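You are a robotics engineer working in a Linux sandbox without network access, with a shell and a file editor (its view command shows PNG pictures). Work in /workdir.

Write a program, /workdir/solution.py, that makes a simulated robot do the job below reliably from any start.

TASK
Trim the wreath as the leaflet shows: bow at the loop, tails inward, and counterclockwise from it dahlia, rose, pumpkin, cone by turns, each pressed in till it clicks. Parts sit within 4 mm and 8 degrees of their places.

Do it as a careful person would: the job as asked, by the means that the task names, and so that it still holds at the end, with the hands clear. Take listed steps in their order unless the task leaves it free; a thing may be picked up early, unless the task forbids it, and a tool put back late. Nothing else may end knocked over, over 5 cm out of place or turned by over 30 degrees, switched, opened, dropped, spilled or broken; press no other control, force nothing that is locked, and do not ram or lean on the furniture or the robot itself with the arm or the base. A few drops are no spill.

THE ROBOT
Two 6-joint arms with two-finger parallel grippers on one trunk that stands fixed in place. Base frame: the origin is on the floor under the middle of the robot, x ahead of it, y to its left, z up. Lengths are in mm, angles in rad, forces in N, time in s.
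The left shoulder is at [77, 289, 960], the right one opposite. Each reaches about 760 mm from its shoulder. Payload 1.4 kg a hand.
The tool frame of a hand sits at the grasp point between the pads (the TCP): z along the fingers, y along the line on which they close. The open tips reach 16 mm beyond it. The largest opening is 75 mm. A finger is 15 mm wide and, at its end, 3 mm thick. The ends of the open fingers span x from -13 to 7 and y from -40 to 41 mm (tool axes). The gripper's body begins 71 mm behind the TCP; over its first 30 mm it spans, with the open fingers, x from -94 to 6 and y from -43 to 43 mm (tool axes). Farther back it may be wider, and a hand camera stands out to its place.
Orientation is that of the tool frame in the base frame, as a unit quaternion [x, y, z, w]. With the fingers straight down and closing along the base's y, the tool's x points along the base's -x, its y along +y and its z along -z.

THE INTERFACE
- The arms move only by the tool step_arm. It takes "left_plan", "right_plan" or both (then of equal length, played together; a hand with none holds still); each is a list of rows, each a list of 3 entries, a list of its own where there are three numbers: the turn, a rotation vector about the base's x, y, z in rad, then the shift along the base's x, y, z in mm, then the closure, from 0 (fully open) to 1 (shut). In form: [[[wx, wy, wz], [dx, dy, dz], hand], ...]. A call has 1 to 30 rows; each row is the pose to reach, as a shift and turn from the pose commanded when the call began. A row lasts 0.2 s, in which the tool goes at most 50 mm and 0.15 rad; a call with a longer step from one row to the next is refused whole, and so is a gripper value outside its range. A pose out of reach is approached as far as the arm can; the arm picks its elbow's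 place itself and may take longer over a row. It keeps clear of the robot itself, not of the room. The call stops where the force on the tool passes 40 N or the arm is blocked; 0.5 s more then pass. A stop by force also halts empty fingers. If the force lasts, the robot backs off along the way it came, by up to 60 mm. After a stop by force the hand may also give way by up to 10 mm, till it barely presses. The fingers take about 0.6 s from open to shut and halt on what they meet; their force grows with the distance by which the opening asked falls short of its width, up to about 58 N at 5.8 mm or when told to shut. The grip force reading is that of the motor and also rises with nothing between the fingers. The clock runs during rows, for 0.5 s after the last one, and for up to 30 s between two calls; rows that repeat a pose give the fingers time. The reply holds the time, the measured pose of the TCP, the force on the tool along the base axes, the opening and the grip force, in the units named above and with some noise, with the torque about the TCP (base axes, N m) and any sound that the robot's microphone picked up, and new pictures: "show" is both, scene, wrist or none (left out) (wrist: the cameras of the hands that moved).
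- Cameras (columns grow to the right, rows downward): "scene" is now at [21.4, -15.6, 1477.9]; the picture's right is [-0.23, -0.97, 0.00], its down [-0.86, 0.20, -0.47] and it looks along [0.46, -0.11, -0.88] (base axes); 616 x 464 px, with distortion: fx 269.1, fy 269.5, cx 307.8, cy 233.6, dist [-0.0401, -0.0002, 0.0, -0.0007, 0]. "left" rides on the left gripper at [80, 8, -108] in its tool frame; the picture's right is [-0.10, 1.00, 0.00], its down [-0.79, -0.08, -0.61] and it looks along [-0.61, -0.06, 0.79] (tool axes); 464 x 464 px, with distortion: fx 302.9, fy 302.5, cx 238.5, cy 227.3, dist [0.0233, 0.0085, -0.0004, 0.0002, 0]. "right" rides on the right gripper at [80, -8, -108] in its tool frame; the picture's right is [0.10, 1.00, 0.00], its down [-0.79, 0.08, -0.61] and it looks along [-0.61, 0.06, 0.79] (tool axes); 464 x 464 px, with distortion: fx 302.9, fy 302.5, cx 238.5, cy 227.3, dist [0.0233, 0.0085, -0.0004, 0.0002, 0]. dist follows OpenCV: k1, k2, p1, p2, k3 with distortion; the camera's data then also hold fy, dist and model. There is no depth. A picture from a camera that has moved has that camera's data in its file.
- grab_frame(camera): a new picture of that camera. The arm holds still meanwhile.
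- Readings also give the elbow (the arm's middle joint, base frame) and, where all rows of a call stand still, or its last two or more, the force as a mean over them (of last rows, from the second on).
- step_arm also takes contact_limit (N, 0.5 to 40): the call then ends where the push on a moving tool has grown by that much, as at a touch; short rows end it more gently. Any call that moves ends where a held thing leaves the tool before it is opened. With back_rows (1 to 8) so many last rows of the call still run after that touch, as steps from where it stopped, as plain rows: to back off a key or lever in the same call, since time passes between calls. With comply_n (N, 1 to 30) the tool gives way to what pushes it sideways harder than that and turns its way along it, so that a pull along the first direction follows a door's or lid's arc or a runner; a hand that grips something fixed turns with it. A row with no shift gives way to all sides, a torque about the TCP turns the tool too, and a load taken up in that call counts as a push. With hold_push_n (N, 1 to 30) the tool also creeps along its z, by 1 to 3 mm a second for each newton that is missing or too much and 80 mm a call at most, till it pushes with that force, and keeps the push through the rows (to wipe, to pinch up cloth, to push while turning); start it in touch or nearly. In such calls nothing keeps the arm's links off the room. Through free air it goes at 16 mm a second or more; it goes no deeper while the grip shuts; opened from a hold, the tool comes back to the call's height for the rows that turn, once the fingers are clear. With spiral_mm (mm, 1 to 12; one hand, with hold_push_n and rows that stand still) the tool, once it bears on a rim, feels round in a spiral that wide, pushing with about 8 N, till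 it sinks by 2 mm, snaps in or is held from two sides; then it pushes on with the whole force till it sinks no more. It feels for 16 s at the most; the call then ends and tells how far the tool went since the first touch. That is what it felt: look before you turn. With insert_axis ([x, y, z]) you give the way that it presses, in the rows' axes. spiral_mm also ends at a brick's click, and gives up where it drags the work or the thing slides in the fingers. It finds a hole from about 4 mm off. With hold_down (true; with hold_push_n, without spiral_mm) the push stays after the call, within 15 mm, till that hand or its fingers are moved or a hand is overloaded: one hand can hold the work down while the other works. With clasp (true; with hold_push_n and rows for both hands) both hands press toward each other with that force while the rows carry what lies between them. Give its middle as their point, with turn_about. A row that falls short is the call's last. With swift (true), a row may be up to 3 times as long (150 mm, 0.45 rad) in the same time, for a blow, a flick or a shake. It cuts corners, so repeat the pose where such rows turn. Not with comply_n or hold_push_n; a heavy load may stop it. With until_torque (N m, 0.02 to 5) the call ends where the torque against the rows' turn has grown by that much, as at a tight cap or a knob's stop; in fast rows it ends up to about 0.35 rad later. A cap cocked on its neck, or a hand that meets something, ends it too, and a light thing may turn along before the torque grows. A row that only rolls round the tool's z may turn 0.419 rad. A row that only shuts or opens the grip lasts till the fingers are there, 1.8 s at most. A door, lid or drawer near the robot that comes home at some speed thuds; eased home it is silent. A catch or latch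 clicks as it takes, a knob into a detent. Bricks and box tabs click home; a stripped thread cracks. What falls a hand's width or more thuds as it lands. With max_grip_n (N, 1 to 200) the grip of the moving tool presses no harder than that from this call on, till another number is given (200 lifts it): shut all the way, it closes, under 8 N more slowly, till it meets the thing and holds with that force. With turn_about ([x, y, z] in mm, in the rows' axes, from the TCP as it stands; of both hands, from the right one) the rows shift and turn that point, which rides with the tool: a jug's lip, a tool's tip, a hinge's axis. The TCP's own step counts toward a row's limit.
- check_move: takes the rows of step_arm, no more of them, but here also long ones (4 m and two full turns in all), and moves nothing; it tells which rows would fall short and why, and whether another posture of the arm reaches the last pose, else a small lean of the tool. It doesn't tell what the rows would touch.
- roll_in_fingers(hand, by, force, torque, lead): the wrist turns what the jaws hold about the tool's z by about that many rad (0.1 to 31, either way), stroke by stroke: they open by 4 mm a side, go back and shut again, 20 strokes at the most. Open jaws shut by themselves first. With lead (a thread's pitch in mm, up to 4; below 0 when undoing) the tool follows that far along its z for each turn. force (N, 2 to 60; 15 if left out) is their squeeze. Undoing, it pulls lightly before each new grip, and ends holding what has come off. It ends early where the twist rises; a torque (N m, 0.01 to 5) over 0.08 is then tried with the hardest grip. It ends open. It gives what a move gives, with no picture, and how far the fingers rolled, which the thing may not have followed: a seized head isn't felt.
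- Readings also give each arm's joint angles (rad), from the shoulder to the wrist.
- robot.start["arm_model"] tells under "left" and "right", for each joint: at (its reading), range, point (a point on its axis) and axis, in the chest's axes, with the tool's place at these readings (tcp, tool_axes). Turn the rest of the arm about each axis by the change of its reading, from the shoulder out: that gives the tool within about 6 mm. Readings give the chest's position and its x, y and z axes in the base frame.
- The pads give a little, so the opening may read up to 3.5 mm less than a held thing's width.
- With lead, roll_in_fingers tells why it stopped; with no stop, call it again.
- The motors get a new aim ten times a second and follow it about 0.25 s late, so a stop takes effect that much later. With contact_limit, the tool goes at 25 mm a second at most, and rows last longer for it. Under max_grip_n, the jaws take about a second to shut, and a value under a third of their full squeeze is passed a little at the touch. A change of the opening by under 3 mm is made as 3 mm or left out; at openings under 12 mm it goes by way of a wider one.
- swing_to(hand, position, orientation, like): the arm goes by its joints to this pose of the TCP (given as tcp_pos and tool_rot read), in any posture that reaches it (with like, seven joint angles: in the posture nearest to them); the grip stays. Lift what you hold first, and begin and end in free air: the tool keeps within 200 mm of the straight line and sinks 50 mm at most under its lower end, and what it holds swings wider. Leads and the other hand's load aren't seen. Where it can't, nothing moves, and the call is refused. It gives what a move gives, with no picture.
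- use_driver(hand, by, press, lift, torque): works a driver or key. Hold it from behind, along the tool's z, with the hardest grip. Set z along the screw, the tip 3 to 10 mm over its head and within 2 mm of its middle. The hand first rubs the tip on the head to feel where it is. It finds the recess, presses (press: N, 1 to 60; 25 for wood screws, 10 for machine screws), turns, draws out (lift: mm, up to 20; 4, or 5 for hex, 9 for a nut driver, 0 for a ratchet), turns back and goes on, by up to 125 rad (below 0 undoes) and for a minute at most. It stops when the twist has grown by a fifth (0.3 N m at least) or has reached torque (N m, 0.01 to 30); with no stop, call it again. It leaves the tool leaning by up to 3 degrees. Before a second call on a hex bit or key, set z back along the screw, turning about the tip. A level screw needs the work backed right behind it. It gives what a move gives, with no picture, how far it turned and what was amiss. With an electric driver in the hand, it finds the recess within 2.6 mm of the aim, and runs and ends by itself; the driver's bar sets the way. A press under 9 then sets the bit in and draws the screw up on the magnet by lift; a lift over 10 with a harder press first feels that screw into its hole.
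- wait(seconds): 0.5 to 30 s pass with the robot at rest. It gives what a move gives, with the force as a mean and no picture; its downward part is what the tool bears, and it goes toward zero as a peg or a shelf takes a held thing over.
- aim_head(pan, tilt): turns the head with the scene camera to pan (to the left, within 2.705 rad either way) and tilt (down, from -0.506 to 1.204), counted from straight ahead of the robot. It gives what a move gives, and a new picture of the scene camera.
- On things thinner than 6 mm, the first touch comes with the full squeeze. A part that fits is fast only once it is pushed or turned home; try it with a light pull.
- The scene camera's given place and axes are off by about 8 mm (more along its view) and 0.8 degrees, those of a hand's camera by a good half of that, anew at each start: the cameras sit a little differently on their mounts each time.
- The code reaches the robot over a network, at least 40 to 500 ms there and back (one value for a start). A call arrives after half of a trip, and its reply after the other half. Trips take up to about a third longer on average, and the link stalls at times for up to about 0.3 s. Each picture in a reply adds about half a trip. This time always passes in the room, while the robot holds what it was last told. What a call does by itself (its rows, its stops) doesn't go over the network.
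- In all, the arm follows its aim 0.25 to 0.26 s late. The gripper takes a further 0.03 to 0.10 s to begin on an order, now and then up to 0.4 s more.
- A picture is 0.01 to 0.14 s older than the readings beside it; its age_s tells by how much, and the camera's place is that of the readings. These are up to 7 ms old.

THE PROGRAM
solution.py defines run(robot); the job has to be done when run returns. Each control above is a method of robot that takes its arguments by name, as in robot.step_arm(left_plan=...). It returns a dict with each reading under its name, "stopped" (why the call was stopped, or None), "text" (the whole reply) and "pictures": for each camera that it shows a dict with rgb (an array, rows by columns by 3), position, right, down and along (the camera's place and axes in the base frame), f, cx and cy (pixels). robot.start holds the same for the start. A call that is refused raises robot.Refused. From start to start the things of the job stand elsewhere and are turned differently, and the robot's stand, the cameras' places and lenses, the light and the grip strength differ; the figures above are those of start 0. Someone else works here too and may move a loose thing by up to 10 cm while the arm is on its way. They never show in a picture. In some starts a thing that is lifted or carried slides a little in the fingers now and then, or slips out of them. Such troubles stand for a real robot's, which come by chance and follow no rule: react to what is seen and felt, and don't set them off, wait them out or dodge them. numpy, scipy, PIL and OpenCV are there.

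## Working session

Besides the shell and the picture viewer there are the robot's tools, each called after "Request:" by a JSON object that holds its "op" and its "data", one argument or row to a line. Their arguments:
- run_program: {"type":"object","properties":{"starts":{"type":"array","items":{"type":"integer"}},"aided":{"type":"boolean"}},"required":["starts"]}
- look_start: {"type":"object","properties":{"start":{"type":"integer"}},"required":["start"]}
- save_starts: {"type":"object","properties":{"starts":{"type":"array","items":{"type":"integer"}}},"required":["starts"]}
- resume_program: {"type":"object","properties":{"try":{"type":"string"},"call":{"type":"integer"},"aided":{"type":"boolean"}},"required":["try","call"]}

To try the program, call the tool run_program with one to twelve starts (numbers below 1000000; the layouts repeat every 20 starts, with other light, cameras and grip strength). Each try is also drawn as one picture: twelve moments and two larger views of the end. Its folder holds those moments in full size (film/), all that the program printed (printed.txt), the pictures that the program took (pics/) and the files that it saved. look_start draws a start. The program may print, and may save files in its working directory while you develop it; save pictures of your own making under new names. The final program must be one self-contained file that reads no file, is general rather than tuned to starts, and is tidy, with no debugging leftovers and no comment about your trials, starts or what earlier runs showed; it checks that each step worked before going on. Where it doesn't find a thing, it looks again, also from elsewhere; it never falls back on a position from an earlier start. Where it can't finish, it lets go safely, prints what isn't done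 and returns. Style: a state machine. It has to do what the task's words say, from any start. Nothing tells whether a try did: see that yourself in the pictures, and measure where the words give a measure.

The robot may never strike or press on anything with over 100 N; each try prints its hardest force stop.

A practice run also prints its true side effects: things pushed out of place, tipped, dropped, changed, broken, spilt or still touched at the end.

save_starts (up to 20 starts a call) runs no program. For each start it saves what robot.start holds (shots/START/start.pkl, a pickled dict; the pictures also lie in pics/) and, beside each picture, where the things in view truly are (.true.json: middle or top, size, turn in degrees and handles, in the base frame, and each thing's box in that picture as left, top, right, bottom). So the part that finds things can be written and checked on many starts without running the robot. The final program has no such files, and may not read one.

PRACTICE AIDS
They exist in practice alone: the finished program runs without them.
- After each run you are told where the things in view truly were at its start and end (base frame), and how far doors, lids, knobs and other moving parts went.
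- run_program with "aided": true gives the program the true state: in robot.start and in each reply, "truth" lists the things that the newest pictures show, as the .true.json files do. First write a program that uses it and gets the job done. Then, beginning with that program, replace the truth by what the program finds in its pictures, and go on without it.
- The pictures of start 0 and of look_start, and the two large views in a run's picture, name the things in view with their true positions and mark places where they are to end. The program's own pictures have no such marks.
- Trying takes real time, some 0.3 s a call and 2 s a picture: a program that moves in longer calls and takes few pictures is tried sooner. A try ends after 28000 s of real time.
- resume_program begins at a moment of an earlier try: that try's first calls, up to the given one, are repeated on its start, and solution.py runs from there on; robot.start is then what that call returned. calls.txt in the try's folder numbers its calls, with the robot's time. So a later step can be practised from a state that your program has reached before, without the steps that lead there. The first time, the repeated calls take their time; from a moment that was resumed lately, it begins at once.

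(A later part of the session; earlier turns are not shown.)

```bash
cd /workdir && cat src/g_parts.py src/h_space.py src/i_pilot.py src/k_spot.py
```

```text
# ---------------------------------------------------------------- the parts

PEG_LENGTH = 14.0


@dataclass
class Piece:
    """A convex piece of a part; rough tells how far the true edge strays from it."""
    colour: str
    rough: float
    corners: np.ndarray


def turned(colour, rough, *outline):
    """A round piece whose outline lists heights with their radii."""
    spokes = axis_turn(2, np.linspace(0, 2 * np.pi, 24, endpoint=False))[..., 0]
    return Piece(colour, rough, np.concatenate([radius * spokes + height * UP for height, radius in outline]))


def ribbons(corners):
    return [Piece("red", 0.7, np.array(corners, float) * [1, side, 1]) for side in (1, -1)]


PEG = turned("green", 0.15, (0, 0.8), (0.9, 2.1), (3, 3), (PEG_LENGTH, 3))
COLLAR = turned("green", 0.3, (PEG_LENGTH, 7.5), (21, 7.5))
SEPALS = turned("green", 3.0, (21, 9), (27, 6))


class Kind:
    """A sort of part, with the origin at the peg's tip and z up the stem.

    The waist is the height at which the head is gripped, the width what the fingers then read.
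    """
    CELL = 1.5

    def __init__(self, name, waist, width, head, leaves=()):
        self.name, self.waist, self.width, self.head = name, waist, width, head
        self.colour = head[0].colour
        self.round = len(head) == 1
        self.pieces = [PEG, COLLAR, *leaves, *head]
        self.corners = np.concatenate([piece.corners for piece in self.pieces])
        self.low = self.corners.min(0) - 30
        steps = [np.arange(low, high + 30, self.CELL) for low, high in zip(self.low, self.corners.max(0))]
        cells = np.stack(np.meshgrid(*steps, indexing="ij"), -1)
        solid = np.zeros(cells.shape[:3], bool)
        for piece in self.pieces:
            near = ((cells > piece.corners.min(0) - 1) & (cells < piece.corners.max(0) + 1)).all(-1)
            planes = np.unique(ConvexHull(piece.corners).equations.round(4), axis=0)
            solid[near] |= (cells[near] @ planes[:, :3].T + planes[:, 3]).max(1) < 0.4
        outside, inside = ndimage.distance_transform_edt(~solid), ndimage.distance_transform_edt(solid)
        self.distances = (self.CELL * np.where(solid, 0.5 - inside, outside - 0.5)).astype(np.float32)

    def distance(self, local):
        index = np.moveaxis((local - self.low) / self.CELL, -1, 0)
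        return ndimage.map_coordinates(self.distances, index, order=1, cval=99.0)

    def spheres(self):
        """Centres and radii of spheres that fill the part."""
        spheres = [(0, 0, 3, 4), (0, 0, 10, 4), (0, 0, 17, 9)]
        for piece in self.head:
            middle = (piece.corners.min(0) + piece.corners.max(0)) / 2
            spheres.append((*middle, norm(piece.corners - middle).max()))
        return np.array(spheres)[:, :3], np.array(spheres)[:, 3]


DAHLIA = Kind("dahlia", 30.0, 46.0, [turned("red", 2.5, (25, 8), (27, 20), (32, 21), (38, 15), (42, 6))], [SEPALS])
ROSE = Kind("rose", 37.0, 38.0, [turned("pale", 3.0, (26, 7), (28, 12), (32, 17), (39, 20), (44, 15), (47, 8))], [SEPALS])
PUMPKIN = Kind("pumpkin", 35.0, 41.0, [turned("orange", 0.8, (20, 9), (21.5, 14), (24, 18), (29, 21), (35, 22), (41, 20.5),
                                              (46, 16.5), (49, 10))])
CONE = Kind("cone", 42.0, 41.0, [turned("brown", 2.0, (21, 9), (27, 16), (36, 19.5), (48, 19), (58, 15), (66, 9), (70, 3))])
KNOT = Piece("red", 0.5, np.array([(x, y, z) for inset, heights in ((0, (24, 39.5)), (3, (21, 42.5))) for z in heights
                                   for a, b in ((10.4 - inset, 5.8 - inset), (7.4 - inset, 8.8 - inset))
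                                   for x in (a, -a) for y in (b, -b)], float))
LOOPS = ribbons([(side * half, y, z) for y, half, *heights in ((8, 8.5, 26.7, 35.4), (24, 14.9, 24, 40.2),
                                                               (36, 18.3, 24.5, 39.8), (42.1, 18.8, 30, 33))
                 for side in (1, -1) for z in heights])
TAILS = [piece for edge in (((-9.3, -1.1), (-49.2, 8.4)), ((-6.1, 12.3), (-43.6, 26.9)))
         for piece in ribbons([(x, y, z) for x, y in (*edge, (-41.7, 15.8), (-7.7, 5.6)) for z in (23.2, 24.2)])]
BOW = Kind("bow", 33.0, 21.0, [KNOT, *LOOPS, *TAILS])
KINDS = [DAHLIA, ROSE, PUMPKIN, CONE, BOW]
HOLE_KINDS = [BOW] + [DAHLIA, ROSE, PUMPKIN, CONE] * 4


@dataclass(eq=False)
class Part:
    """A part and its pose, on the table or in a hand's frame."""
    kind: Kind
    pose: Pose

    @property
    def middle(self):
        return self.pose.place(self.kind.waist * UP)

    @property
    def axis(self):
        return self.pose.rot[:, 2]

    def distance(self, points):
        return self.kind.distance((points - self.pose.pos) @ self.pose.rot)

    def on(self, pose):
        """The same part, given in the frame around this pose."""
        return Part(self.kind, pose @ self.pose)

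    def nudged(self, step):
        """Turned about its middle by step[:3] and shifted by step[3:]."""
        rot = turn(step[:3]) @ self.pose.rot
        return Part(self.kind, Pose(self.middle + step[3:] - self.kind.waist * rot[:, 2], rot))


def same_place(part, other):
    return part.kind is other.kind and norm((part.middle - other.middle)[:2]) < 30


def seated(ring, hole):
    """The part that belongs in a hole of the ring, at its place."""
    return Part(HOLE_KINDS[hole], Pose(ring.holes()[hole] - PEG_LENGTH * UP, ring.pose().rot))
# ---------------------------------------------------------------- free space

CLUTTER_Z = 822.0
PLATE_MIDDLE, PLATE_HALF = np.array([50.0, 0.0, 870.0]), np.array([114.0, 412.0, 24.0])
FINGER_SECTIONS = np.array([[16, -6, 6, 2.5], [0, -20, 7, 6], [-20, -38, 8, 11], [-40, -57, 9, 20],
                            [-50, -88, 10, 24], [-66, -92, 11, 24]], float)


def finger_spheres():
    spheres = []
    for z in (14.5, 10.5, 6, 1, -5, -12, -20, -30, -42, -57):
        low, high, thick = (np.interp(-z, -FINGER_SECTIONS[:, 0], column) for column in FINGER_SECTIONS.T[1:])
        count = 2 + int((high - low - thick) / max(6.0, 1.1 * thick))
        spheres += [(x, thick / 2, z, thick / 2) for x in np.linspace(low + thick / 2, high - thick / 2, count)]
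    return np.array(spheres)


FINGER = finger_spheres()
PALM = np.array([(x, y, -75, 16) for x in (-80, -56, -32, -8) for y in (-28, 0, 28)]
                + [(-44, 0, z, 33) for z in (-100, -125, -150)]
                + [(-85, 0, -97, 20), (88, 0, -118, 25), (55, 0, -117, 14), (30, 0, -117, 14), (5, 0, -117, 14)], float)


def hand_spheres(opening, load=None):
    """Centres and radii of spheres that fill a hand and what it holds, in the tool's frame."""
    spheres = np.vstack([FINGER, FINGER * [1, -1, 1, 1], PALM])
    if load is not None:
        centres, radii = load.kind.spheres()
        spheres = np.vstack([spheres, np.c_[load.pose.place(centres), radii]])
    slides = np.zeros((len(spheres), 3))
    slides[:2 * len(FINGER), 1] = np.repeat([0.5, -0.5], len(FINGER))
    return spheres[:, :3] + np.multiply.outer(opening, slides), spheres[:, 3]


def link_spheres(hand, q):
    """Centres and radii of spheres that fill the arm behind the hand."""
    shoulder, elbow, wrist, flange = np.moveaxis(forward(hand, q)[1], -2, 0)
    across = np.cross(UP, wrist - arm_base(hand))
    motor = flange + 62.0 * unit(np.cross(flange - wrist, across))
    centres = [flange, motor, wrist, elbow, (shoulder + elbow) / 2] + [wrist + s * (elbow - wrist) for s in (.25, .5, .75)]
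    return np.stack(centres, -2), np.array([45.0, 42.0, 64.0, 66.0, 50.0, 52.0, 52.0, 52.0])


def arm_spheres(model, q, opening, load=None):
    centres, radii = hand_spheres(opening, load)
    links, link_radii = link_spheres(model.hand, q)
    return np.concatenate([model.tool(q).place(centres), links], -2), np.r_[radii, link_radii]


def sphere_gaps(centres, radii, others, other_radii):
    """The smallest gap between two sets of spheres."""
    square = ((centres ** 2).sum(-1)[..., :, None] + (others ** 2).sum(-1)[..., None, :]
              - 2 * centres @ np.swapaxes(others, -1, -2))
    return (np.sqrt(np.maximum(square, 0)) - radii[:, None] - other_radii).min((-1, -2))


def own_arm_gap(hand, q, centres, radii):
    """Between the palm, as part of an arm's spheres, and the foot and upper link of that arm."""
    palm = slice(2 * len(FINGER), 2 * len(FINGER) + len(PALM))
    shoulder, elbow = np.moveaxis(forward(hand, q)[1], -2, 0)[:2]
    links = np.stack([shoulder - 60 * UP, shoulder, shoulder + (elbow - shoulder) / 3], -2)
    return sphere_gaps(centres[..., palm, :], radii[palm], links, np.array([72.0, 72.0, 60.0]))


def room_distance(room, points):
    """To the wall, the leaflet, the robot's own plate and whatever stands on the next table."""
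    x, y = np.moveaxis(in_plan(room.leaflet, points[..., :2]), -1, 0)
    rise, z = unit(LEAFLET_RISE), points[..., 2] - TABLE_Z
    leaflet = np.maximum.reduce([z * rise[0] - x * rise[2], np.abs(y) - LEAFLET_WIDTH / 2, z - LEAFLET_RISE[2]]) - 12
    neighbour = np.maximum(room.left - points[..., 1], z - 170)
    return np.minimum.reduce([points[..., 1] - room.wall, leaflet, neighbour,
                              box_distance(points - PLATE_MIDDLE, PLATE_HALF)])


def table_distance(room, points):
    """To the table and the boards on it."""
    xy, z = points[..., :2], points[..., 2]
    block = np.maximum(box_distance(in_plan(room.block, xy), BLOCK_HALF[:2]), z - TABLE_Z - 2 * BLOCK_HALF[2])
    boards = [np.maximum(board.outline(in_plan(board.where, xy)), z - BOARD_Z) for board in room.boards]
    return np.minimum.reduce([z - TABLE_Z, block, *boards])


def parts_distance(parts, points):
    flat = points.reshape(-1, 3)
    distance = np.full(len(flat), 99.0)
    low = np.flatnonzero(flat[:, 2] < CLUTTER_Z + 40)
    x, y = flat[low, :2].T
    for part in parts:
        close = low[(np.abs(x - part.middle[0]) < 80) & (np.abs(y - part.middle[1]) < 80)]
        distance[close] = np.minimum(distance[close], part.distance(flat[close]))
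    return distance.reshape(points.shape[:-1])
# ---------------------------------------------------------------- finding ways and viewpoints

REST = np.array([0.0, -0.25, 1.65, 0.2, np.pi / 2, 0.0])


def grid_of(*axes):
    return [values.ravel() for values in np.meshgrid(*axes, indexing="ij")]


def in_open_view(local):
    """Whether points in a hand camera's axes fall into the picture and clear of the open hand."""
    x, y = np.moveaxis(local[..., :2] / np.maximum(local[..., 2:], 1e-3), -1, 0)
    return (np.abs(x) < 0.68) & (y > -0.68) & ((y < -0.16) | ((np.abs(x) < 0.18) & (y < 0.3)))


class Pilot:
    """Moves the arms through the free air above the things on the table."""

    def __init__(self, body):
        self.body = body
        self.room = None
        self.loads = dict.fromkeys(HANDS)

    def spheres(self, hand, q=None, opening=None):
        return arm_spheres(self.body.models[hand], self.body.q(hand) if q is None else q,
                           self.body.width(hand) if opening is None else opening, self.loads[hand])

    def air(self, hand, q, opening=None, mind_other=True):
        """The room that an arm has at these joint angles."""
        if q.ndim > 1 and len(q) > 200:
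            return np.concatenate([self.air(hand, some, opening, mind_other) for some in np.array_split(q, 2)])
        centres, radii = self.spheres(hand, q, opening)
        distance = np.minimum(centres[..., 2] - CLUTTER_Z, room_distance(self.room, centres))
        room = np.minimum((distance - radii).min(-1), own_arm_gap(hand, q, centres, radii))
        if mind_other:
            room = np.minimum(room, sphere_gaps(centres, radii, *self.spheres(OTHER[hand])))
        return room

    def _free(self, hand, start, goal, margin):
        """Whether the straight way in joint space keeps the margin, or at least what its ends have."""
        shares = np.linspace(0, 1, 3 + int(np.abs(goal - start).max() / 0.045))[:, None]
        room = self.air(hand, start + shares * (goal - start))
        along = np.abs(goal - start).max() * shares[:, 0]
        needed = np.minimum.reduce([room[0] - 2 + 40 * along, room[-1] - 2 + 40 * along[::-1], np.full(len(room), margin)])
        return (room >= needed).all()

    def way(self, hand, goal, margin=12.0):
        """Joint angles to pass on a free way to the goal, or None.

        Short steps into roomier air branch out from both ends, till two branches see each other.
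        """
        trees = [[self.body.q(hand)]], [[goal]]
        pair, random = [tree[0] for tree in trees], np.random.default_rng(0)
        for attempt in range(240):
            if pair and self._free(hand, pair[0][-1], pair[1][-1], margin):
                return self._shortened(hand, pair[0] + pair[1][::-1], margin)
            mine, theirs = trees if attempt % 2 else trees[::-1]
            branch, pair = mine[int(len(mine) * random.uniform() ** 0.5)], None
            stops = branch[-1] + random.uniform(0.02, 0.35, (32, 1)) * random.normal(size=(32, 6))
            stops = np.clip(stops, JOINT_LOW + 0.02, JOINT_HIGH - 0.02)
            worth = np.minimum(self.air(hand, stops), 30.0 + attempt) - 25 * norm(stops - theirs[0][0])
            for stop in stops[np.argsort(-worth)[:3]]:
                if self.air(hand, stop) > min(margin, self.air(hand, branch[-1])) and self._free(hand, branch[-1], stop, margin):
                    mine.append(branch + [stop])
                    pair = [mine[-1], min(theirs, key=lambda other: norm(other[-1] - stop))][::1 if attempt % 2 else -1]
                    break
        return None

    def _shortened(self, hand, stops, margin):
        way, here = [], 0
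        while here < len(stops) - 1:
            here = next(far for far in range(len(stops) - 1, here, -1)
                        if far == here + 1 or self._free(hand, stops[here], stops[far], margin))
            way.append(stops[here])
        return way

    def travel(self, hand, goal, pace=1.0):
        """Goes to these joint angles; tells whether it got there."""
        for attempt in range(2):
            way = self.way(hand, goal)
            if way is None or self.body.follow(hand, way, pace=pace, rest=1):
                return False
            if np.abs(self.body.q(hand) - goal).max() < 0.045:
                return True
        return False

    def rest(self, hand):
        if np.abs(self.body.q(hand) - REST).max() < 0.06:
            return True
        return self.travel(hand, REST) if self.room else not self.body.follow(hand, [REST])

    def viewpoints(self, hand, target, distances, margin=12.0, mind_other=True):
        """Joint angles and camera poses from which the open hand's camera sees a point."""
        model = self.body.models[hand]
        swing, lean, roll, distance, drop = grid_of(rad(np.arange(-90, 91, 18)), rad(np.arange(-20, 81, 10)),
                                                    rad(np.arange(-90, 91, 30)), distances, [0.42, 0.2])
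        rot = leaning(outward(hand, target) + swing, lean, roll)
        mount = model.mount()
        sight = unit(np.c_[0 * drop, -drop, 1 + 0 * drop]) * distance[:, None]
        tools = Pose(target - apply(rot, mount.place(sight)), rot)
        q = model.joints(tools)
        good = np.flatnonzero((joint_room(q) > 0.03) & (tools.pos[:, 2] > CLUTTER_Z))
        good = good[self.air(hand, q[good], mind_other=mind_other) > margin]
        return q[good], tools[good] @ mount
# ---------------------------------------------------------------- spotting parts from afar

SPOT_Z = 770.0
LOOP = np.array([186.0, 0.0, -10.0])


@dataclass(eq=False)
class Spot:
    """Where a part seems to be, and how much the place looks like it."""
    part: Part
    score: float


def likely_part(view, kind, xy, sockets):
    """A part that shows at this place of the plan: upright in a hole if there is one, else on the table."""
    pixel = view.project(lift([xy], SPOT_Z))
    misses = norm(sockets[:, :2] - view.at_height(pixel, BOARD_Z - RACK_DEPTH + kind.waist)[0, :2])
    if kind.round and misses.min() < 11:
        return Part(kind, Pose(sockets[misses.argmin()] - RACK_DEPTH * UP, np.eye(3)))
    return Part(kind, Pose(view.at_height(pixel, TABLE_Z + 26)[0] - kind.waist * UP, np.eye(3)))


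def disc_mean(plan, radius):
    kernel = disc(int(radius / CELL)).astype(np.float32)
    return cv2.filter2D(plan.astype(np.float32), -1, kernel / kernel.sum())


def speckle(image):
    """How much the brightness of plain grey pixels varies in every direction, as among a rose's petals."""
    smooth = blur(image, 0.5)
    plain = (np.ptp(smooth, axis=2) < 0.085 * (smooth.sum(2) + 0.06)) & (smooth[..., 1] > 0.33)
    plain = cv2.erode(plain.astype(np.float32), np.ones((3, 3), np.uint8))
    light = np.log(smooth.mean(2) + 0.05)
    slopes = [np.tanh(slope / 0.08) * plain for slope in np.gradient(light - cv2.medianBlur(light, 5))]
    xx, xy, yy = (blur(a * b, 2.6) for a, b in itertools.combinations_with_replacement(slopes, 2))
    return np.sqrt(np.maximum((xx + yy) / 2 - np.hypot((xx - yy) / 2, xy), 0))


def kind_plans(view, white):
    """For each kind, a plan of the table that nears 1 where the picture has a blob like it."""
    image = view.rgb.astype(np.float32) / np.float32(white)
    top = from_above(view, image, SPOT_Z)
    maps = {name: np.clip(2 * sure - 1, 0, 1) for name, sure in colour_maps(top).items()}
    plans = {kind: disc_mean(maps[kind.colour], 16) - 0.8 * np.maximum(disc_mean(maps[kind.colour], 44) - 0.25, 0)
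             for kind in (DAHLIA, PUMPKIN, CONE)}
    coloured = disc_mean(np.maximum.reduce([maps[kind.colour] for kind in plans]), 34)
    plans[ROSE] = 2.4 * disc_mean(from_above(view, speckle(image), SPOT_Z), 14) - 0.2 - np.maximum(coloured - 0.1, 0)
    plans[BOW] = 2 * disc_mean(maps["red"] * soft(top[..., 2] / (top[..., 0] + 0.02) - 0.33, 0.12), 44)
    return plans


def spot_parts(view, white, room, sockets, known):
    """Blobs that look like parts, apart from the known ones."""
    plans = kind_plans(view, white)
    rays = lift(GRID, SPOT_Z) - view.pose.pos
    free = (GRID[..., 0] > room.front - 10) & (GRID[..., 1] > room.wall) & (GRID[..., 1] < room.left)
    free &= view.inside(view.project(lift(GRID, SPOT_Z)), 4)
    for back in (0.0, 0.05, 0.1, 0.2, 0.3):
        x, y = np.moveaxis(in_plan(room.leaflet, GRID - back * rays[..., :2]), -1, 0)
        free &= (np.abs(y) > LEAFLET_WIDTH / 2 + 14) | (x < -6 - back * rays[..., 2] * LEAFLET_RISE[0] / LEAFLET_RISE[2])
    for place in view.at_height(view.project([room.ring.pose().place(LOOP), *(part.middle for part in known)]), SPOT_Z):
        free &= norm(GRID - place[:2]) > 28
    spots = []
    for kind in (BOW, PUMPKIN, DAHLIA, CONE, ROSE):
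        plan = blur(plans[kind].astype(np.float32), 1.5) * free
        tops = np.argwhere((plan > 0.3) & (plan == cv2.dilate(plan, disc(10))))
        for index in sorted(map(tuple, tops), key=lambda index: -plan[index]):
            if free[index] and (kind is not DAHLIA or plans[BOW][index] < 0.35):
                spots.append(Spot(likely_part(view, kind, GRID[index], sockets), plan[index]))
                free &= (norm(GRID - GRID[index]) > 26) | (plan[index] < 0.45)
    return spots
```

```bash
cd /workdir && cat src/j_sight.py src/k_eyes.py
```

```text
# ---------------------------------------------------------------- seeing parts

def soft(value, width):
    return np.clip(0.5 + value / width, 0, 1)


def crinkle(light, plain, sigma):
    """How much the brightness varies on a small scale, among the plain pixels alone."""
    def mean(image, width):
        return blur(image * plain, width) / (blur(plain, width) + 1e-3)
    return mean(np.abs(mean(light, sigma / 3) - mean(light, sigma)), sigma)


def colour_maps(image):
    """How surely each pixel has each of the parts' colours; one half where the dark hands may hide it."""
    red, green, blue = np.moveaxis(blur(image, 0.7), 2, 0)
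    total = red + green + blue + 0.06
    hue = (green - blue) / np.maximum(red - blue, 0.02)
    strength = (red - blue) / (red + 0.02)
    chroma = (np.maximum.reduce([red, green, blue]) - np.minimum.reduce([red, green, blue])) / total
    warm = np.minimum(soft(hue - 0.16, 0.1), soft(0.6 - hue, 0.1))
    grey = np.minimum(soft(0.07 - chroma, 0.04), soft(green - 0.3, 0.1))
    petals = crinkle(np.log(image.mean(2) + 0.02), cv2.erode(np.float32(grey > 0.5), disc(1)), 3.0)
    maps = {"green": soft((green - np.maximum(red, blue)) / total - 0.025, 0.04),
            "red": soft((red - green - 3 * np.maximum(green - blue, 0)) / total - 0.07, 0.08),
            "orange": np.minimum.reduce([warm, soft(strength - 0.54, 0.12), soft(red - 0.4, 0.1)]),
            "brown": np.minimum.reduce([warm, soft(strength - 0.2, 0.12), soft(0.44 - red, 0.16)]),
            "pale": grey * (0.2 + 0.8 * soft(petals - 0.024, 0.02))}
    for name in ("brown", "pale"):
        maps[name] = cv2.morphologyEx(maps[name], cv2.MORPH_CLOSE, disc(2))
    hidden = 0.5 * np.minimum(soft(0.06 - chroma, 0.03), soft(0.36 - green, 0.12))
    return {name: np.maximum(sure, hidden).astype(np.float32) for name, sure in maps.items()}


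def hand_mask(view, tool, opening):
    """Where a hand at this pose covers the picture."""
    finger = np.array([(x, opening / 2 + y, z) for z, low, high, thick in FINGER_SECTIONS
                       for x in (low, high) for y in (0, thick)])
    palm = np.array(list(itertools.product([-94.0, 8.0], [-43.0, 43.0], [-88.0, -60.0])))
    mask = np.zeros(view.rgb.shape[:2], np.uint8)
    for corners in (finger, finger * [1, -1, 1], palm):
        cv2.fillConvexPoly(mask, cv2.convexHull(view.project(tool.place(corners)).astype(np.int32)), 1)
    return cv2.dilate(mask, disc(3)) > 0


class Sight:
    """A view's colours, with the camera's pose in the frame in which a part is sought and how far off that may be."""

    def __init__(self, view, white, hands=(), frame=None, doubt=0.5):
        self.view, self.doubt = view, doubt
        self.camera = view.pose if frame is None else frame.inverse() @ view.pose
        self.image = view.rgb.astype(np.float32) / np.float32(white)
        self.maps = colour_maps(self.image)
        for tool, opening in hands:
            covered = hand_mask(view, tool, opening)
            self.maps["brown"][covered] = self.maps["pale"][covered] = 0.5

    def project(self, points):
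        return self.view.pixels((points - self.camera.pos) @ self.camera.rot)

    def scale(self, point):
        """Pixels for a millimetre at this point."""
        return self.view.focal[0] / max(norm(point - self.camera.pos), 30.0)


def outline(part, sight):
    """Points on the visible edges of a part's pieces, with their normals in the picture and their pieces."""
    pieces, scale = part.kind.pieces, sight.scale(part.middle)
    corners = [part.pose.place(piece.corners) for piece in pieces]
    corners = [c[cv2.convexHull(sight.project(c).astype(np.float32), returnPoints=False)[:, 0]] for c in corners]
    hulls = [sight.project(c) for c in corners]
    sides = [unit(np.roll(hull, -1, 0) - hull) @ [[0, -1], [1, 0]] for hull in hulls]
    found = []
    for i, piece in enumerate(pieces):
        loop = np.vstack([corners[i], corners[i][:1]])
        run = np.r_[0, np.cumsum(norm(np.diff(sight.project(loop), axis=0)))]
        marks = np.arange(0, run[-1], scale * (0.8 + piece.rough))
        points = np.stack([np.interp(marks, run, column) for column in loop.T], 1)
        normals = sides[i][np.searchsorted(run, marks, "right") - 1]
        beside = sight.project(points) + 1.2 * scale * normals
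        sightline = points[:, None] + unit(sight.camera.pos - points)[:, None] * np.arange(3.0, 60, 3)[:, None]
        shown = part.distance(sightline).min(1) > -1.3
        for j, other in enumerate(pieces):
            if j != i and other.colour == piece.colour:
                shown &= ((beside[:, None] - hulls[j]) * sides[j]).sum(-1).max(1) > 0
        found.append((points[shown], normals[shown], np.full(shown.sum(), i)))
    return [np.concatenate(column) for column in zip(*found)]


def find_edges(part, sight, reach):
    """For a part's outline: how far out each true edge lies (in mm) and how clear it is."""
    points, normals, index = outline(part, sight)
    offsets, clear = np.zeros(len(points)), np.zeros(len(points))
    for i, piece in enumerate(part.kind.pieces):
        mine = index == i
        if not mine.any():
            continue
        start, outwards = sight.project(points[mine])[:, None], normals[mine][:, None] * sight.scale(part.middle)
        side = int(4 * (2.6 + piece.rough / 2))
        count = int(4 * (reach + 0.5 + 1.5 * piece.rough)) + side
        steps = np.arange(-count, count + 1) / 4
        profiles = sample(sight.maps[piece.colour], start + outwards * steps[:, None], 0.5)
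        kernel = np.sin(np.pi * np.arange(-side, side + 1) / side)
        change = np.lib.stride_tricks.sliding_window_view(profiles, len(kernel), 1) @ (-2 * kernel / np.abs(kernel).sum())
        best = (change - 0.15 * np.abs(steps[side:-side] / steps[-side])).argmax(1)
        found = steps[side + best]
        clear[mine] = soft(change[np.arange(len(best)), best] - 0.58, 0.16) * (best > 0) * (best < change.shape[1] - 1)
        if piece.rough < 1:
            colours = sample(sight.image, start + outwards * (found[:, None] + np.linspace(-2.4, 2.4, 17))[..., None])
            inner, outer = colours[:, :3].mean(1, keepdims=True), colours[:, -3:].mean(1, keepdims=True)
            contrast = ((inner - outer) ** 2).sum(-1)
            shares = np.clip(((colours[:, 3:-3] - outer) * (inner - outer)).sum(-1) / (contrast + 1e-6), 0, 1)
            found = found + (contrast[:, 0] > 0.02) * 0.3 * (shares - 0.5).sum(1)
        offsets[mine] = found
    return points, normals, index, offsets, clear


def likeness(part, sight, floor=-np.inf):
    """The area of a part's picture that has the due colours, less the area that hasn't: of its head and its stem."""
    labels = np.zeros(sight.image.shape[:2], np.uint8)
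    pieces = part.kind.pieces
    for piece in pieces if part.pose.local(sight.camera.pos)[2] > 23 else pieces[::-1]:
        corners = np.maximum(part.pose.place(piece.corners), [-np.inf, -np.inf, floor])
        hull = cv2.convexHull(np.int32(8 * sight.project(corners)))
        cv2.fillConvexPoly(labels, hull, 2 if piece.colour == "green" else 1, shift=3)
    return np.array([(2 * sight.maps[colour][labels == label] - 1).sum() for label, colour
                     in ((1, part.kind.colour), (2, "green"))]) / sight.scale(part.middle) ** 2


@dataclass
class Fit:
    """A part fitted to pictures: the covariance of its turn and shift, and how much of its head and stem was seen."""
    part: Part
    cover: np.ndarray
    head: float
    stem: float

    @property
    def tilt_doubt(self):
        across = self.part.pose.rot[:, :2 if self.part.kind.round else 3]
        return np.sqrt(np.linalg.eigvalsh(across.T @ self.cover[:3, :3] @ across)[-1])

    @property
    def place_doubt(self):
        return np.sqrt(np.linalg.eigvalsh(self.cover[3:, 3:])[-1])


def spread(angle, shift):
    return np.diag(np.r_[np.broadcast_to(angle, 3), np.broadcast_to(shift, 3)] ** 2)


def fit_part(guess, cover, sights, reaches=(5.0, 4.0, 3.0, 2.0, 1.5, 1.0, 1.0)):
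    """Moves a part from a guess, which may be off by this covariance, till its edges lie on those in the pictures."""
    size = 6 + 3 * len(sights)
    prior = np.diag(np.r_[np.zeros(6), np.repeat([sight.doubt ** -2 for sight in sights], 3)])
    prior[:6, :6] = np.linalg.inv(cover)
    roughs = np.array([piece.rough for piece in guess.kind.pieces])
    state, part = np.zeros(size), guess
    for reach in reaches:
        normal, pull, seen = prior.copy(), -prior @ state, []
        for n, sight in enumerate(sights):
            own = slice(6 + 3 * n, 9 + 3 * n)
            moved = part.nudged(np.r_[np.zeros(3), state[own]])
            points, normals, index, offsets, clear = find_edges(moved, sight, reach)
            shifts = sight.project(points[:, None] + np.eye(3)) - sight.project(points)[:, None]
            outwards = (shifts * normals[:, None]).sum(-1) / sight.scale(part.middle)
            slopes = np.zeros((len(points), size))
            slopes[:, :3], slopes[:, 3:6], slopes[:, own] = np.cross(points - moved.middle, outwards), outwards, outwards
            noise = np.hypot(roughs[index], 0.5 / sight.scale(part.middle))
            agree = clear / (1 + (offsets / (1.5 * noise + 0.5 * (reach - 1))) ** 2)
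            weight = agree / (2 * noise + 0.5 * (reach - 1)) ** 2
            normal += slopes.T @ (slopes * weight[:, None])
            pull += slopes.T @ (offsets * weight)
            seen.append((agree, index))
        step = np.linalg.solve(normal, pull)
        state, part = state + step, part.nudged(step[:6])
    agree, index = (np.concatenate(column) for column in zip(*seen))
    head = index >= len(roughs) - len(guess.kind.head)
    return Fit(part, np.linalg.inv(normal)[:6, :6], agree[head].sum() / max(head.sum(), 1), agree[index < 2].sum())


def seen_in_hand(held, sight):
    """Where the hand's own camera sees the tip and the middle of a held part, in millimetres across its view."""
    part = fit_part(held, spread(0.06, 4.0), [sight]).part
    return sight.project([part.pose.pos, part.middle]) / sight.scale(held.middle)


def postures(kind):
    """Axes in which a part may lie."""
    if kind.round:
        share, yaw = np.linspace(1, -1, 260), 2.4 * np.arange(260)
        return axis_turn(2, yaw) @ axis_turn(1, np.arccos(share))
    yaw, pitch, roll = grid_of(rad(np.arange(0, 360, 12)), rad([-26, -8, 8, 30]), rad([-32, -12, 0, 12, 32, 180]))
    return axis_turn(2, yaw) @ axis_turn(1, pitch) @ axis_turn(0, roll)


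def probes(kind):
    """Points about a part's middle that are to show its colour (positive weight), not to show it, or to be green."""
    points = np.random.default_rng(1).uniform(kind.corners.min(0) - 12, kind.corners.max(0) + 12, (4000, 3))
    depth = kind.distance(points)
    inside = points[(depth < (-2 if kind.round else 0.5)) & (points[:, 2] > 24)][:36]
    outside = points[(depth > 5) & (depth < 9) & (points[:, 2] > 20)][:24]
    stem = np.outer([2.0, 7.0, 12.0, 17.0, 20.0], UP)
    return [(0, 1.0, inside), (0, -0.6, outside), (1, 0.5 if kind.round else 0.1, stem)]


def seek_part(kind, sights, centre, reach, sockets=None, expected=None):
    """The best fit of a part whose middle is within a reach of the centre, however it lies, and its likeness.

    With sockets, the holes that it may stand in, it is sought on the table and is upright in case of doubt.
    An expected part, too, wins in case of doubt.
    """
    cell, rim = 3.0, 21
    count = np.ceil(np.broadcast_to(reach, 3) / cell).astype(int)
    cells = centre + cell * np.stack(np.meshgrid(*[np.arange(-n - rim, n + rim + 1) for n in count], indexing="ij"), -1)
    votes = np.ones((2,) + cells.shape[:3], np.float32)
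    for sight in sights:
        head, green = (blur(sight.maps[name], 1.2 * sight.scale(centre)) for name in (kind.colour, "green"))
        both = np.dstack([head, np.maximum(np.minimum(1.4 * green, 1), 0.4 * head)])
        votes = np.minimum(votes, np.moveaxis(sample(both, sight.project(cells), 0.5), -1, 0))
    rots, cells = postures(kind), cells[rim:-rim, rim:-rim, rim:-rim]
    scores = np.zeros((len(rots), *cells.shape[:3]), np.float32)
    for layer, weight, points in probes(kind):
        shifts = rim + np.round((points - kind.waist * UP) @ np.swapaxes(rots, 1, 2) / cell).astype(int).clip(-rim, rim)
        windows = np.lib.stride_tricks.sliding_window_view(votes[layer] * np.float32(weight / len(points)), cells.shape[:3])
        for shift in np.swapaxes(shifts, 0, 1):
            scores += windows[tuple(shift.T)]
    if sockets is not None:
        above = cells[0, 0, :, 2] + ((kind.corners - kind.waist * UP) @ rots[:, 2].T).min(0)[:, None] - TABLE_Z
        scores -= (0.03 * np.maximum(-3 - above, 0) + 0.004 * np.maximum(above - 7, 0))[:, None, None]
    flat = scores.reshape(len(rots), -1)
    best, places, found = flat.max(1), cells.reshape(-1, 3)[flat.argmax(1)], []

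    def consider(guess, cover, floor=-np.inf, favour=1.0):
        fit = fit_part(guess, cover, sights)
        if favour == 1 and sockets is not None and kind.round and angle_between(fit.part.axis, UP) < rad(35):
            return
        score = np.mean([likeness(fit.part, sight, floor) for sight in sights], 0) @ [1.0, 2.0]
        found.append((score + (favour - 1) * abs(score) + 4 * fit.stem, fit))

    if expected is not None:
        consider(expected, spread(0.15, 4.0), favour=1.05)
    if sockets is not None and kind.round:
        nearest = sockets[norm(sockets - places[0]).argmin()]
        if norm((nearest - places[0])[:2]) < 10:
            consider(Part(kind, Pose(nearest - RACK_DEPTH * UP, rots[0])), spread(0.004, [1.5, 1.5, 0.5]), BOARD_Z, 1.2)
        else:
            consider(Part(kind, Pose(lift(places[0, :2], TABLE_Z), rots[0])), spread(0.004, [6.0, 6.0, 0.7]), favour=1.15)
    for attempt in range(4):
        i = best.argmax()
        consider(Part(kind, Pose(places[i] - kind.waist * rots[i, :, 2], rots[i])), spread(0.25, 6.0))
        alike = angle_between(rots[..., 2], rots[i, :, 2]) < 0.4
        best[alike & (kind.round | (angle_between(rots[..., 0], rots[i, :, 0]) < 0.4))] = -np.inf
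    score, fit = max(found, key=lambda pair: pair[0])
    return fit, score
# ---------------------------------------------------------------- looking round

def table_colour(views, ring):
    """The colour that the table inside the ring has in these pictures of one camera."""
    points = lift(ring.where[:2] + np.array(list(itertools.product(range(-40, 41, 20), repeat=2))), TABLE_Z)
    colours = []
    for view in views:
        shown = view.inside(view.project(points), 3) & ((view.camera == "scene") | in_open_view(view.pose.local(points)))
        colours.append(sample(view.rgb, view.project(points))[shown])
    return np.median(np.vstack(colours), 0)


def trued_pose(view, pixels, points):
    """The pose near the given one from which the head's camera shows these points at these pixels."""
    doubt = np.r_[rad([0.8] * 3), [8.0] * 3]

    def seen(step):
        return view.pixels(view.pose.nudged(step * doubt).local(points)).ravel()
    slopes = np.stack([seen(step) - seen(0 * step) for step in np.eye(6)], 1)
    step = np.linalg.solve(slopes.T @ slopes + np.eye(6), slopes.T @ (pixels.ravel() - seen(np.zeros(6))))
    return view.pose.nudged(step * doubt)


def spread_out(q, count, first):
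    """Indices of joint angles that lie far apart, from the first on and in an order that keeps the way short."""
    weighted = q * [1.5, 1.5, 1.5, 1.0, 1.2, 0.6]
    chosen = [first]
    while len(chosen) < min(count, len(q)):
        chosen.append(norm(weighted[:, None] - weighted[chosen]).min(1).argmax())
    tour = [chosen.pop(0)]
    while chosen:
        tour.append(chosen.pop(np.abs(q[chosen] - q[tour[-1]]).max(1).argmin()))
    return tour


def calibration_tour(pilot, hand):
    """Joint angles from which a hand's camera sees the ring from all sides, and the rack on its side."""
    ring = pilot.room.ring
    q, cameras = pilot.viewpoints(hand, ring.pose().pos, [230.0, 290.0, 350.0], margin=35)
    seen = in_open_view(cameras.local(ring.holes())).sum(1)
    steep = unit(cameras.pos - ring.pose().pos)[:, 2]
    good = (seen >= 8) & (steep > 0.4)
    tour = list(q[good][spread_out(q[good], 7, (seen + 8 * steep)[good].argmax())]) if good.any() else []
    for rack in pilot.room.racks:
        if (rack.where[1] - ring.where[1]) * HANDS[hand] > 0:
            for end in rack.pose().place([[-90.0, 0, 0], [90.0, 0, 0]]):
                q, cameras = pilot.viewpoints(hand, end, [230.0, 290.0], margin=25)
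                seen = sum(worth * in_open_view(cameras.local(board.holes())).sum(1) for board, worth in ((rack, 1.3), (ring, 0.3)))
                tour += [q[(seen + 8 * unit(cameras.pos - end)[:, 2]).argmax()]] if len(q) else []
    return tour


def search_tour(pilot, hand):
    """Joint angles for steep looks over a hand's half of the table."""
    room, tour = pilot.room, []
    edge = room.left if HANDS[hand] > 0 else room.wall
    for share, ahead in ((0.8, -170), (0.8, 0), (0.8, 170), (0.4, 200), (0.4, 0), (0.4, -170), (0, -170), (0, 0), (0, 170)):
        target = lift(room.ring.where[:2] + [ahead, share * (edge - room.ring.where[1])], TABLE_Z)
        q, cameras = pilot.viewpoints(hand, target, [270.0, 330.0])
        tour += [q[(unit(cameras.pos - target)[:, 2] - 0.1 * norm(q - REST)).argmax()]] if len(q) else []
    return tour


def hidden_cost(planner, cameras, point):
    """How nearly the boards and other parts stand between these cameras and a point."""
    lines = point + unit(cameras - point)[:, None] * np.arange(32.0, 130.0, 8.0)[:, None]
    gaps = np.minimum(table_distance(planner.room, lines), parts_distance(planner.placed() + planner.loose, lines))
    return np.clip(1 - gaps.min(1) / 16, 0, 2)


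def close_views(planner, hand, point):
    """Joint angles for four slanted looks at a point of the table; the first two lie far apart."""
    q, cameras = planner.pilot.viewpoints(hand, point, [165.0, 215.0])
    if not len(q):
        raise Setback("a part lies beyond the cameras' reach")
    directions = unit(cameras.pos - point)
    costs = ((np.arcsin(directions[:, 2]) - rad(35)) / rad(30)) ** 2 + 2 * hidden_cost(planner, cameras.pos, point)
    costs += 0.15 * norm(q - REST) + stretch(q)
    order = np.argsort(costs)
    best = order[np.unique(np.round(directions[order] * 8), axis=0, return_index=True)[1]]
    apart = np.minimum(angle_between(directions[best, None], directions[best]), rad(75)) / rad(22)
    pairs = costs[best, None] + costs[best] - apart
    chosen = list(np.unravel_index(pairs.argmin(), pairs.shape))
    for more in range(2):
        chosen.append((costs[best] - apart[chosen].min(0)).argmin())
    return q[best[chosen]]


def side_view(pilot, hand, sights):
    """Joint angles from which the other hand's camera sees the stem of what this hand holds from a new side, or None."""
    tool = pilot.body.tool(hand)
    part = pilot.loads[hand].on(tool)
    stem = part.pose.place(np.outer([0.0, 10.0, 20.0], UP))
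    q, cameras = pilot.viewpoints(OTHER[hand], stem[2], [150.0, 185.0], margin=15)
    directions = unit(cameras.pos - stem[1])
    taken = unit(tool.place([sight.camera.pos for sight in sights]) - stem[1])
    costs = 2 * ((directions @ np.vstack([taken, part.axis]).T) ** 2).sum(1) + 0.1 * norm(q - REST) + stretch(q)
    best = np.argsort(costs)[:300]
    lines = (stem[:, None] + directions[best, None, None] * np.arange(6.0, 100.0, 6.0)[:, None]).reshape(len(best), -1, 3)
    centres, radii = hand_spheres(pilot.body.width(hand))
    gaps = sphere_gaps(lines, np.zeros(lines.shape[1]), tool.place(centres), radii)
    return q[best[(costs[best] + np.clip(1 - gaps / 6, 0, 2)).argmin()]] if len(q) else None


def hole_view(planner, hand, tool, hole):
    """Joint angles near a tool's pose over a hole, from which its camera sees the hole past what it holds."""
    pilot, model = planner.pilot, planner.body.models[hand]
    back, rise, nod = grid_of(np.arange(-40.0, 81.0, 20.0), np.arange(0.0, 41.0, 20.0), rad(np.arange(-40, 41, 10)))
    rot = tool.rot @ axis_turn(1, nod)
    ahead = unit(np.cross(tool.rot[:, 1], UP))
    tools = lifted(Pose(tool.pos - np.outer(back, ahead), rot), planner.body.width(hand), pilot.loads[hand])
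    tools = tools.shifted(np.outer(rise, UP))
    q, cameras = model.joints(tools), tools @ model.mount()
    local = cameras.local(hole[None])[:, 0]
    lines = hole + unit(cameras.pos - hole)[:, None] * np.arange(20.0, 140.0, 6.0)[:, None]
    centres, radii = pilot.spheres(hand, q)
    gaps = np.minimum(sphere_gaps(lines, np.zeros(lines.shape[1]), centres, radii), parts_distance(planner.placed(), lines).min(1))
    costs = norm(q - model.joints(tool)) + 2 * (1 - unit(cameras.pos - hole)[:, 2]) + 3 * np.clip(1 - gaps / 14, 0, 1)
    costs += 20 * np.maximum(np.abs(local[:, :2]).max(1) / np.maximum(local[:, 2], 1) - 0.55, 0)
    return q[np.where((joint_room(q) > 0) & (pilot.air(hand, q) > 2), costs, np.inf).argmin()]
```

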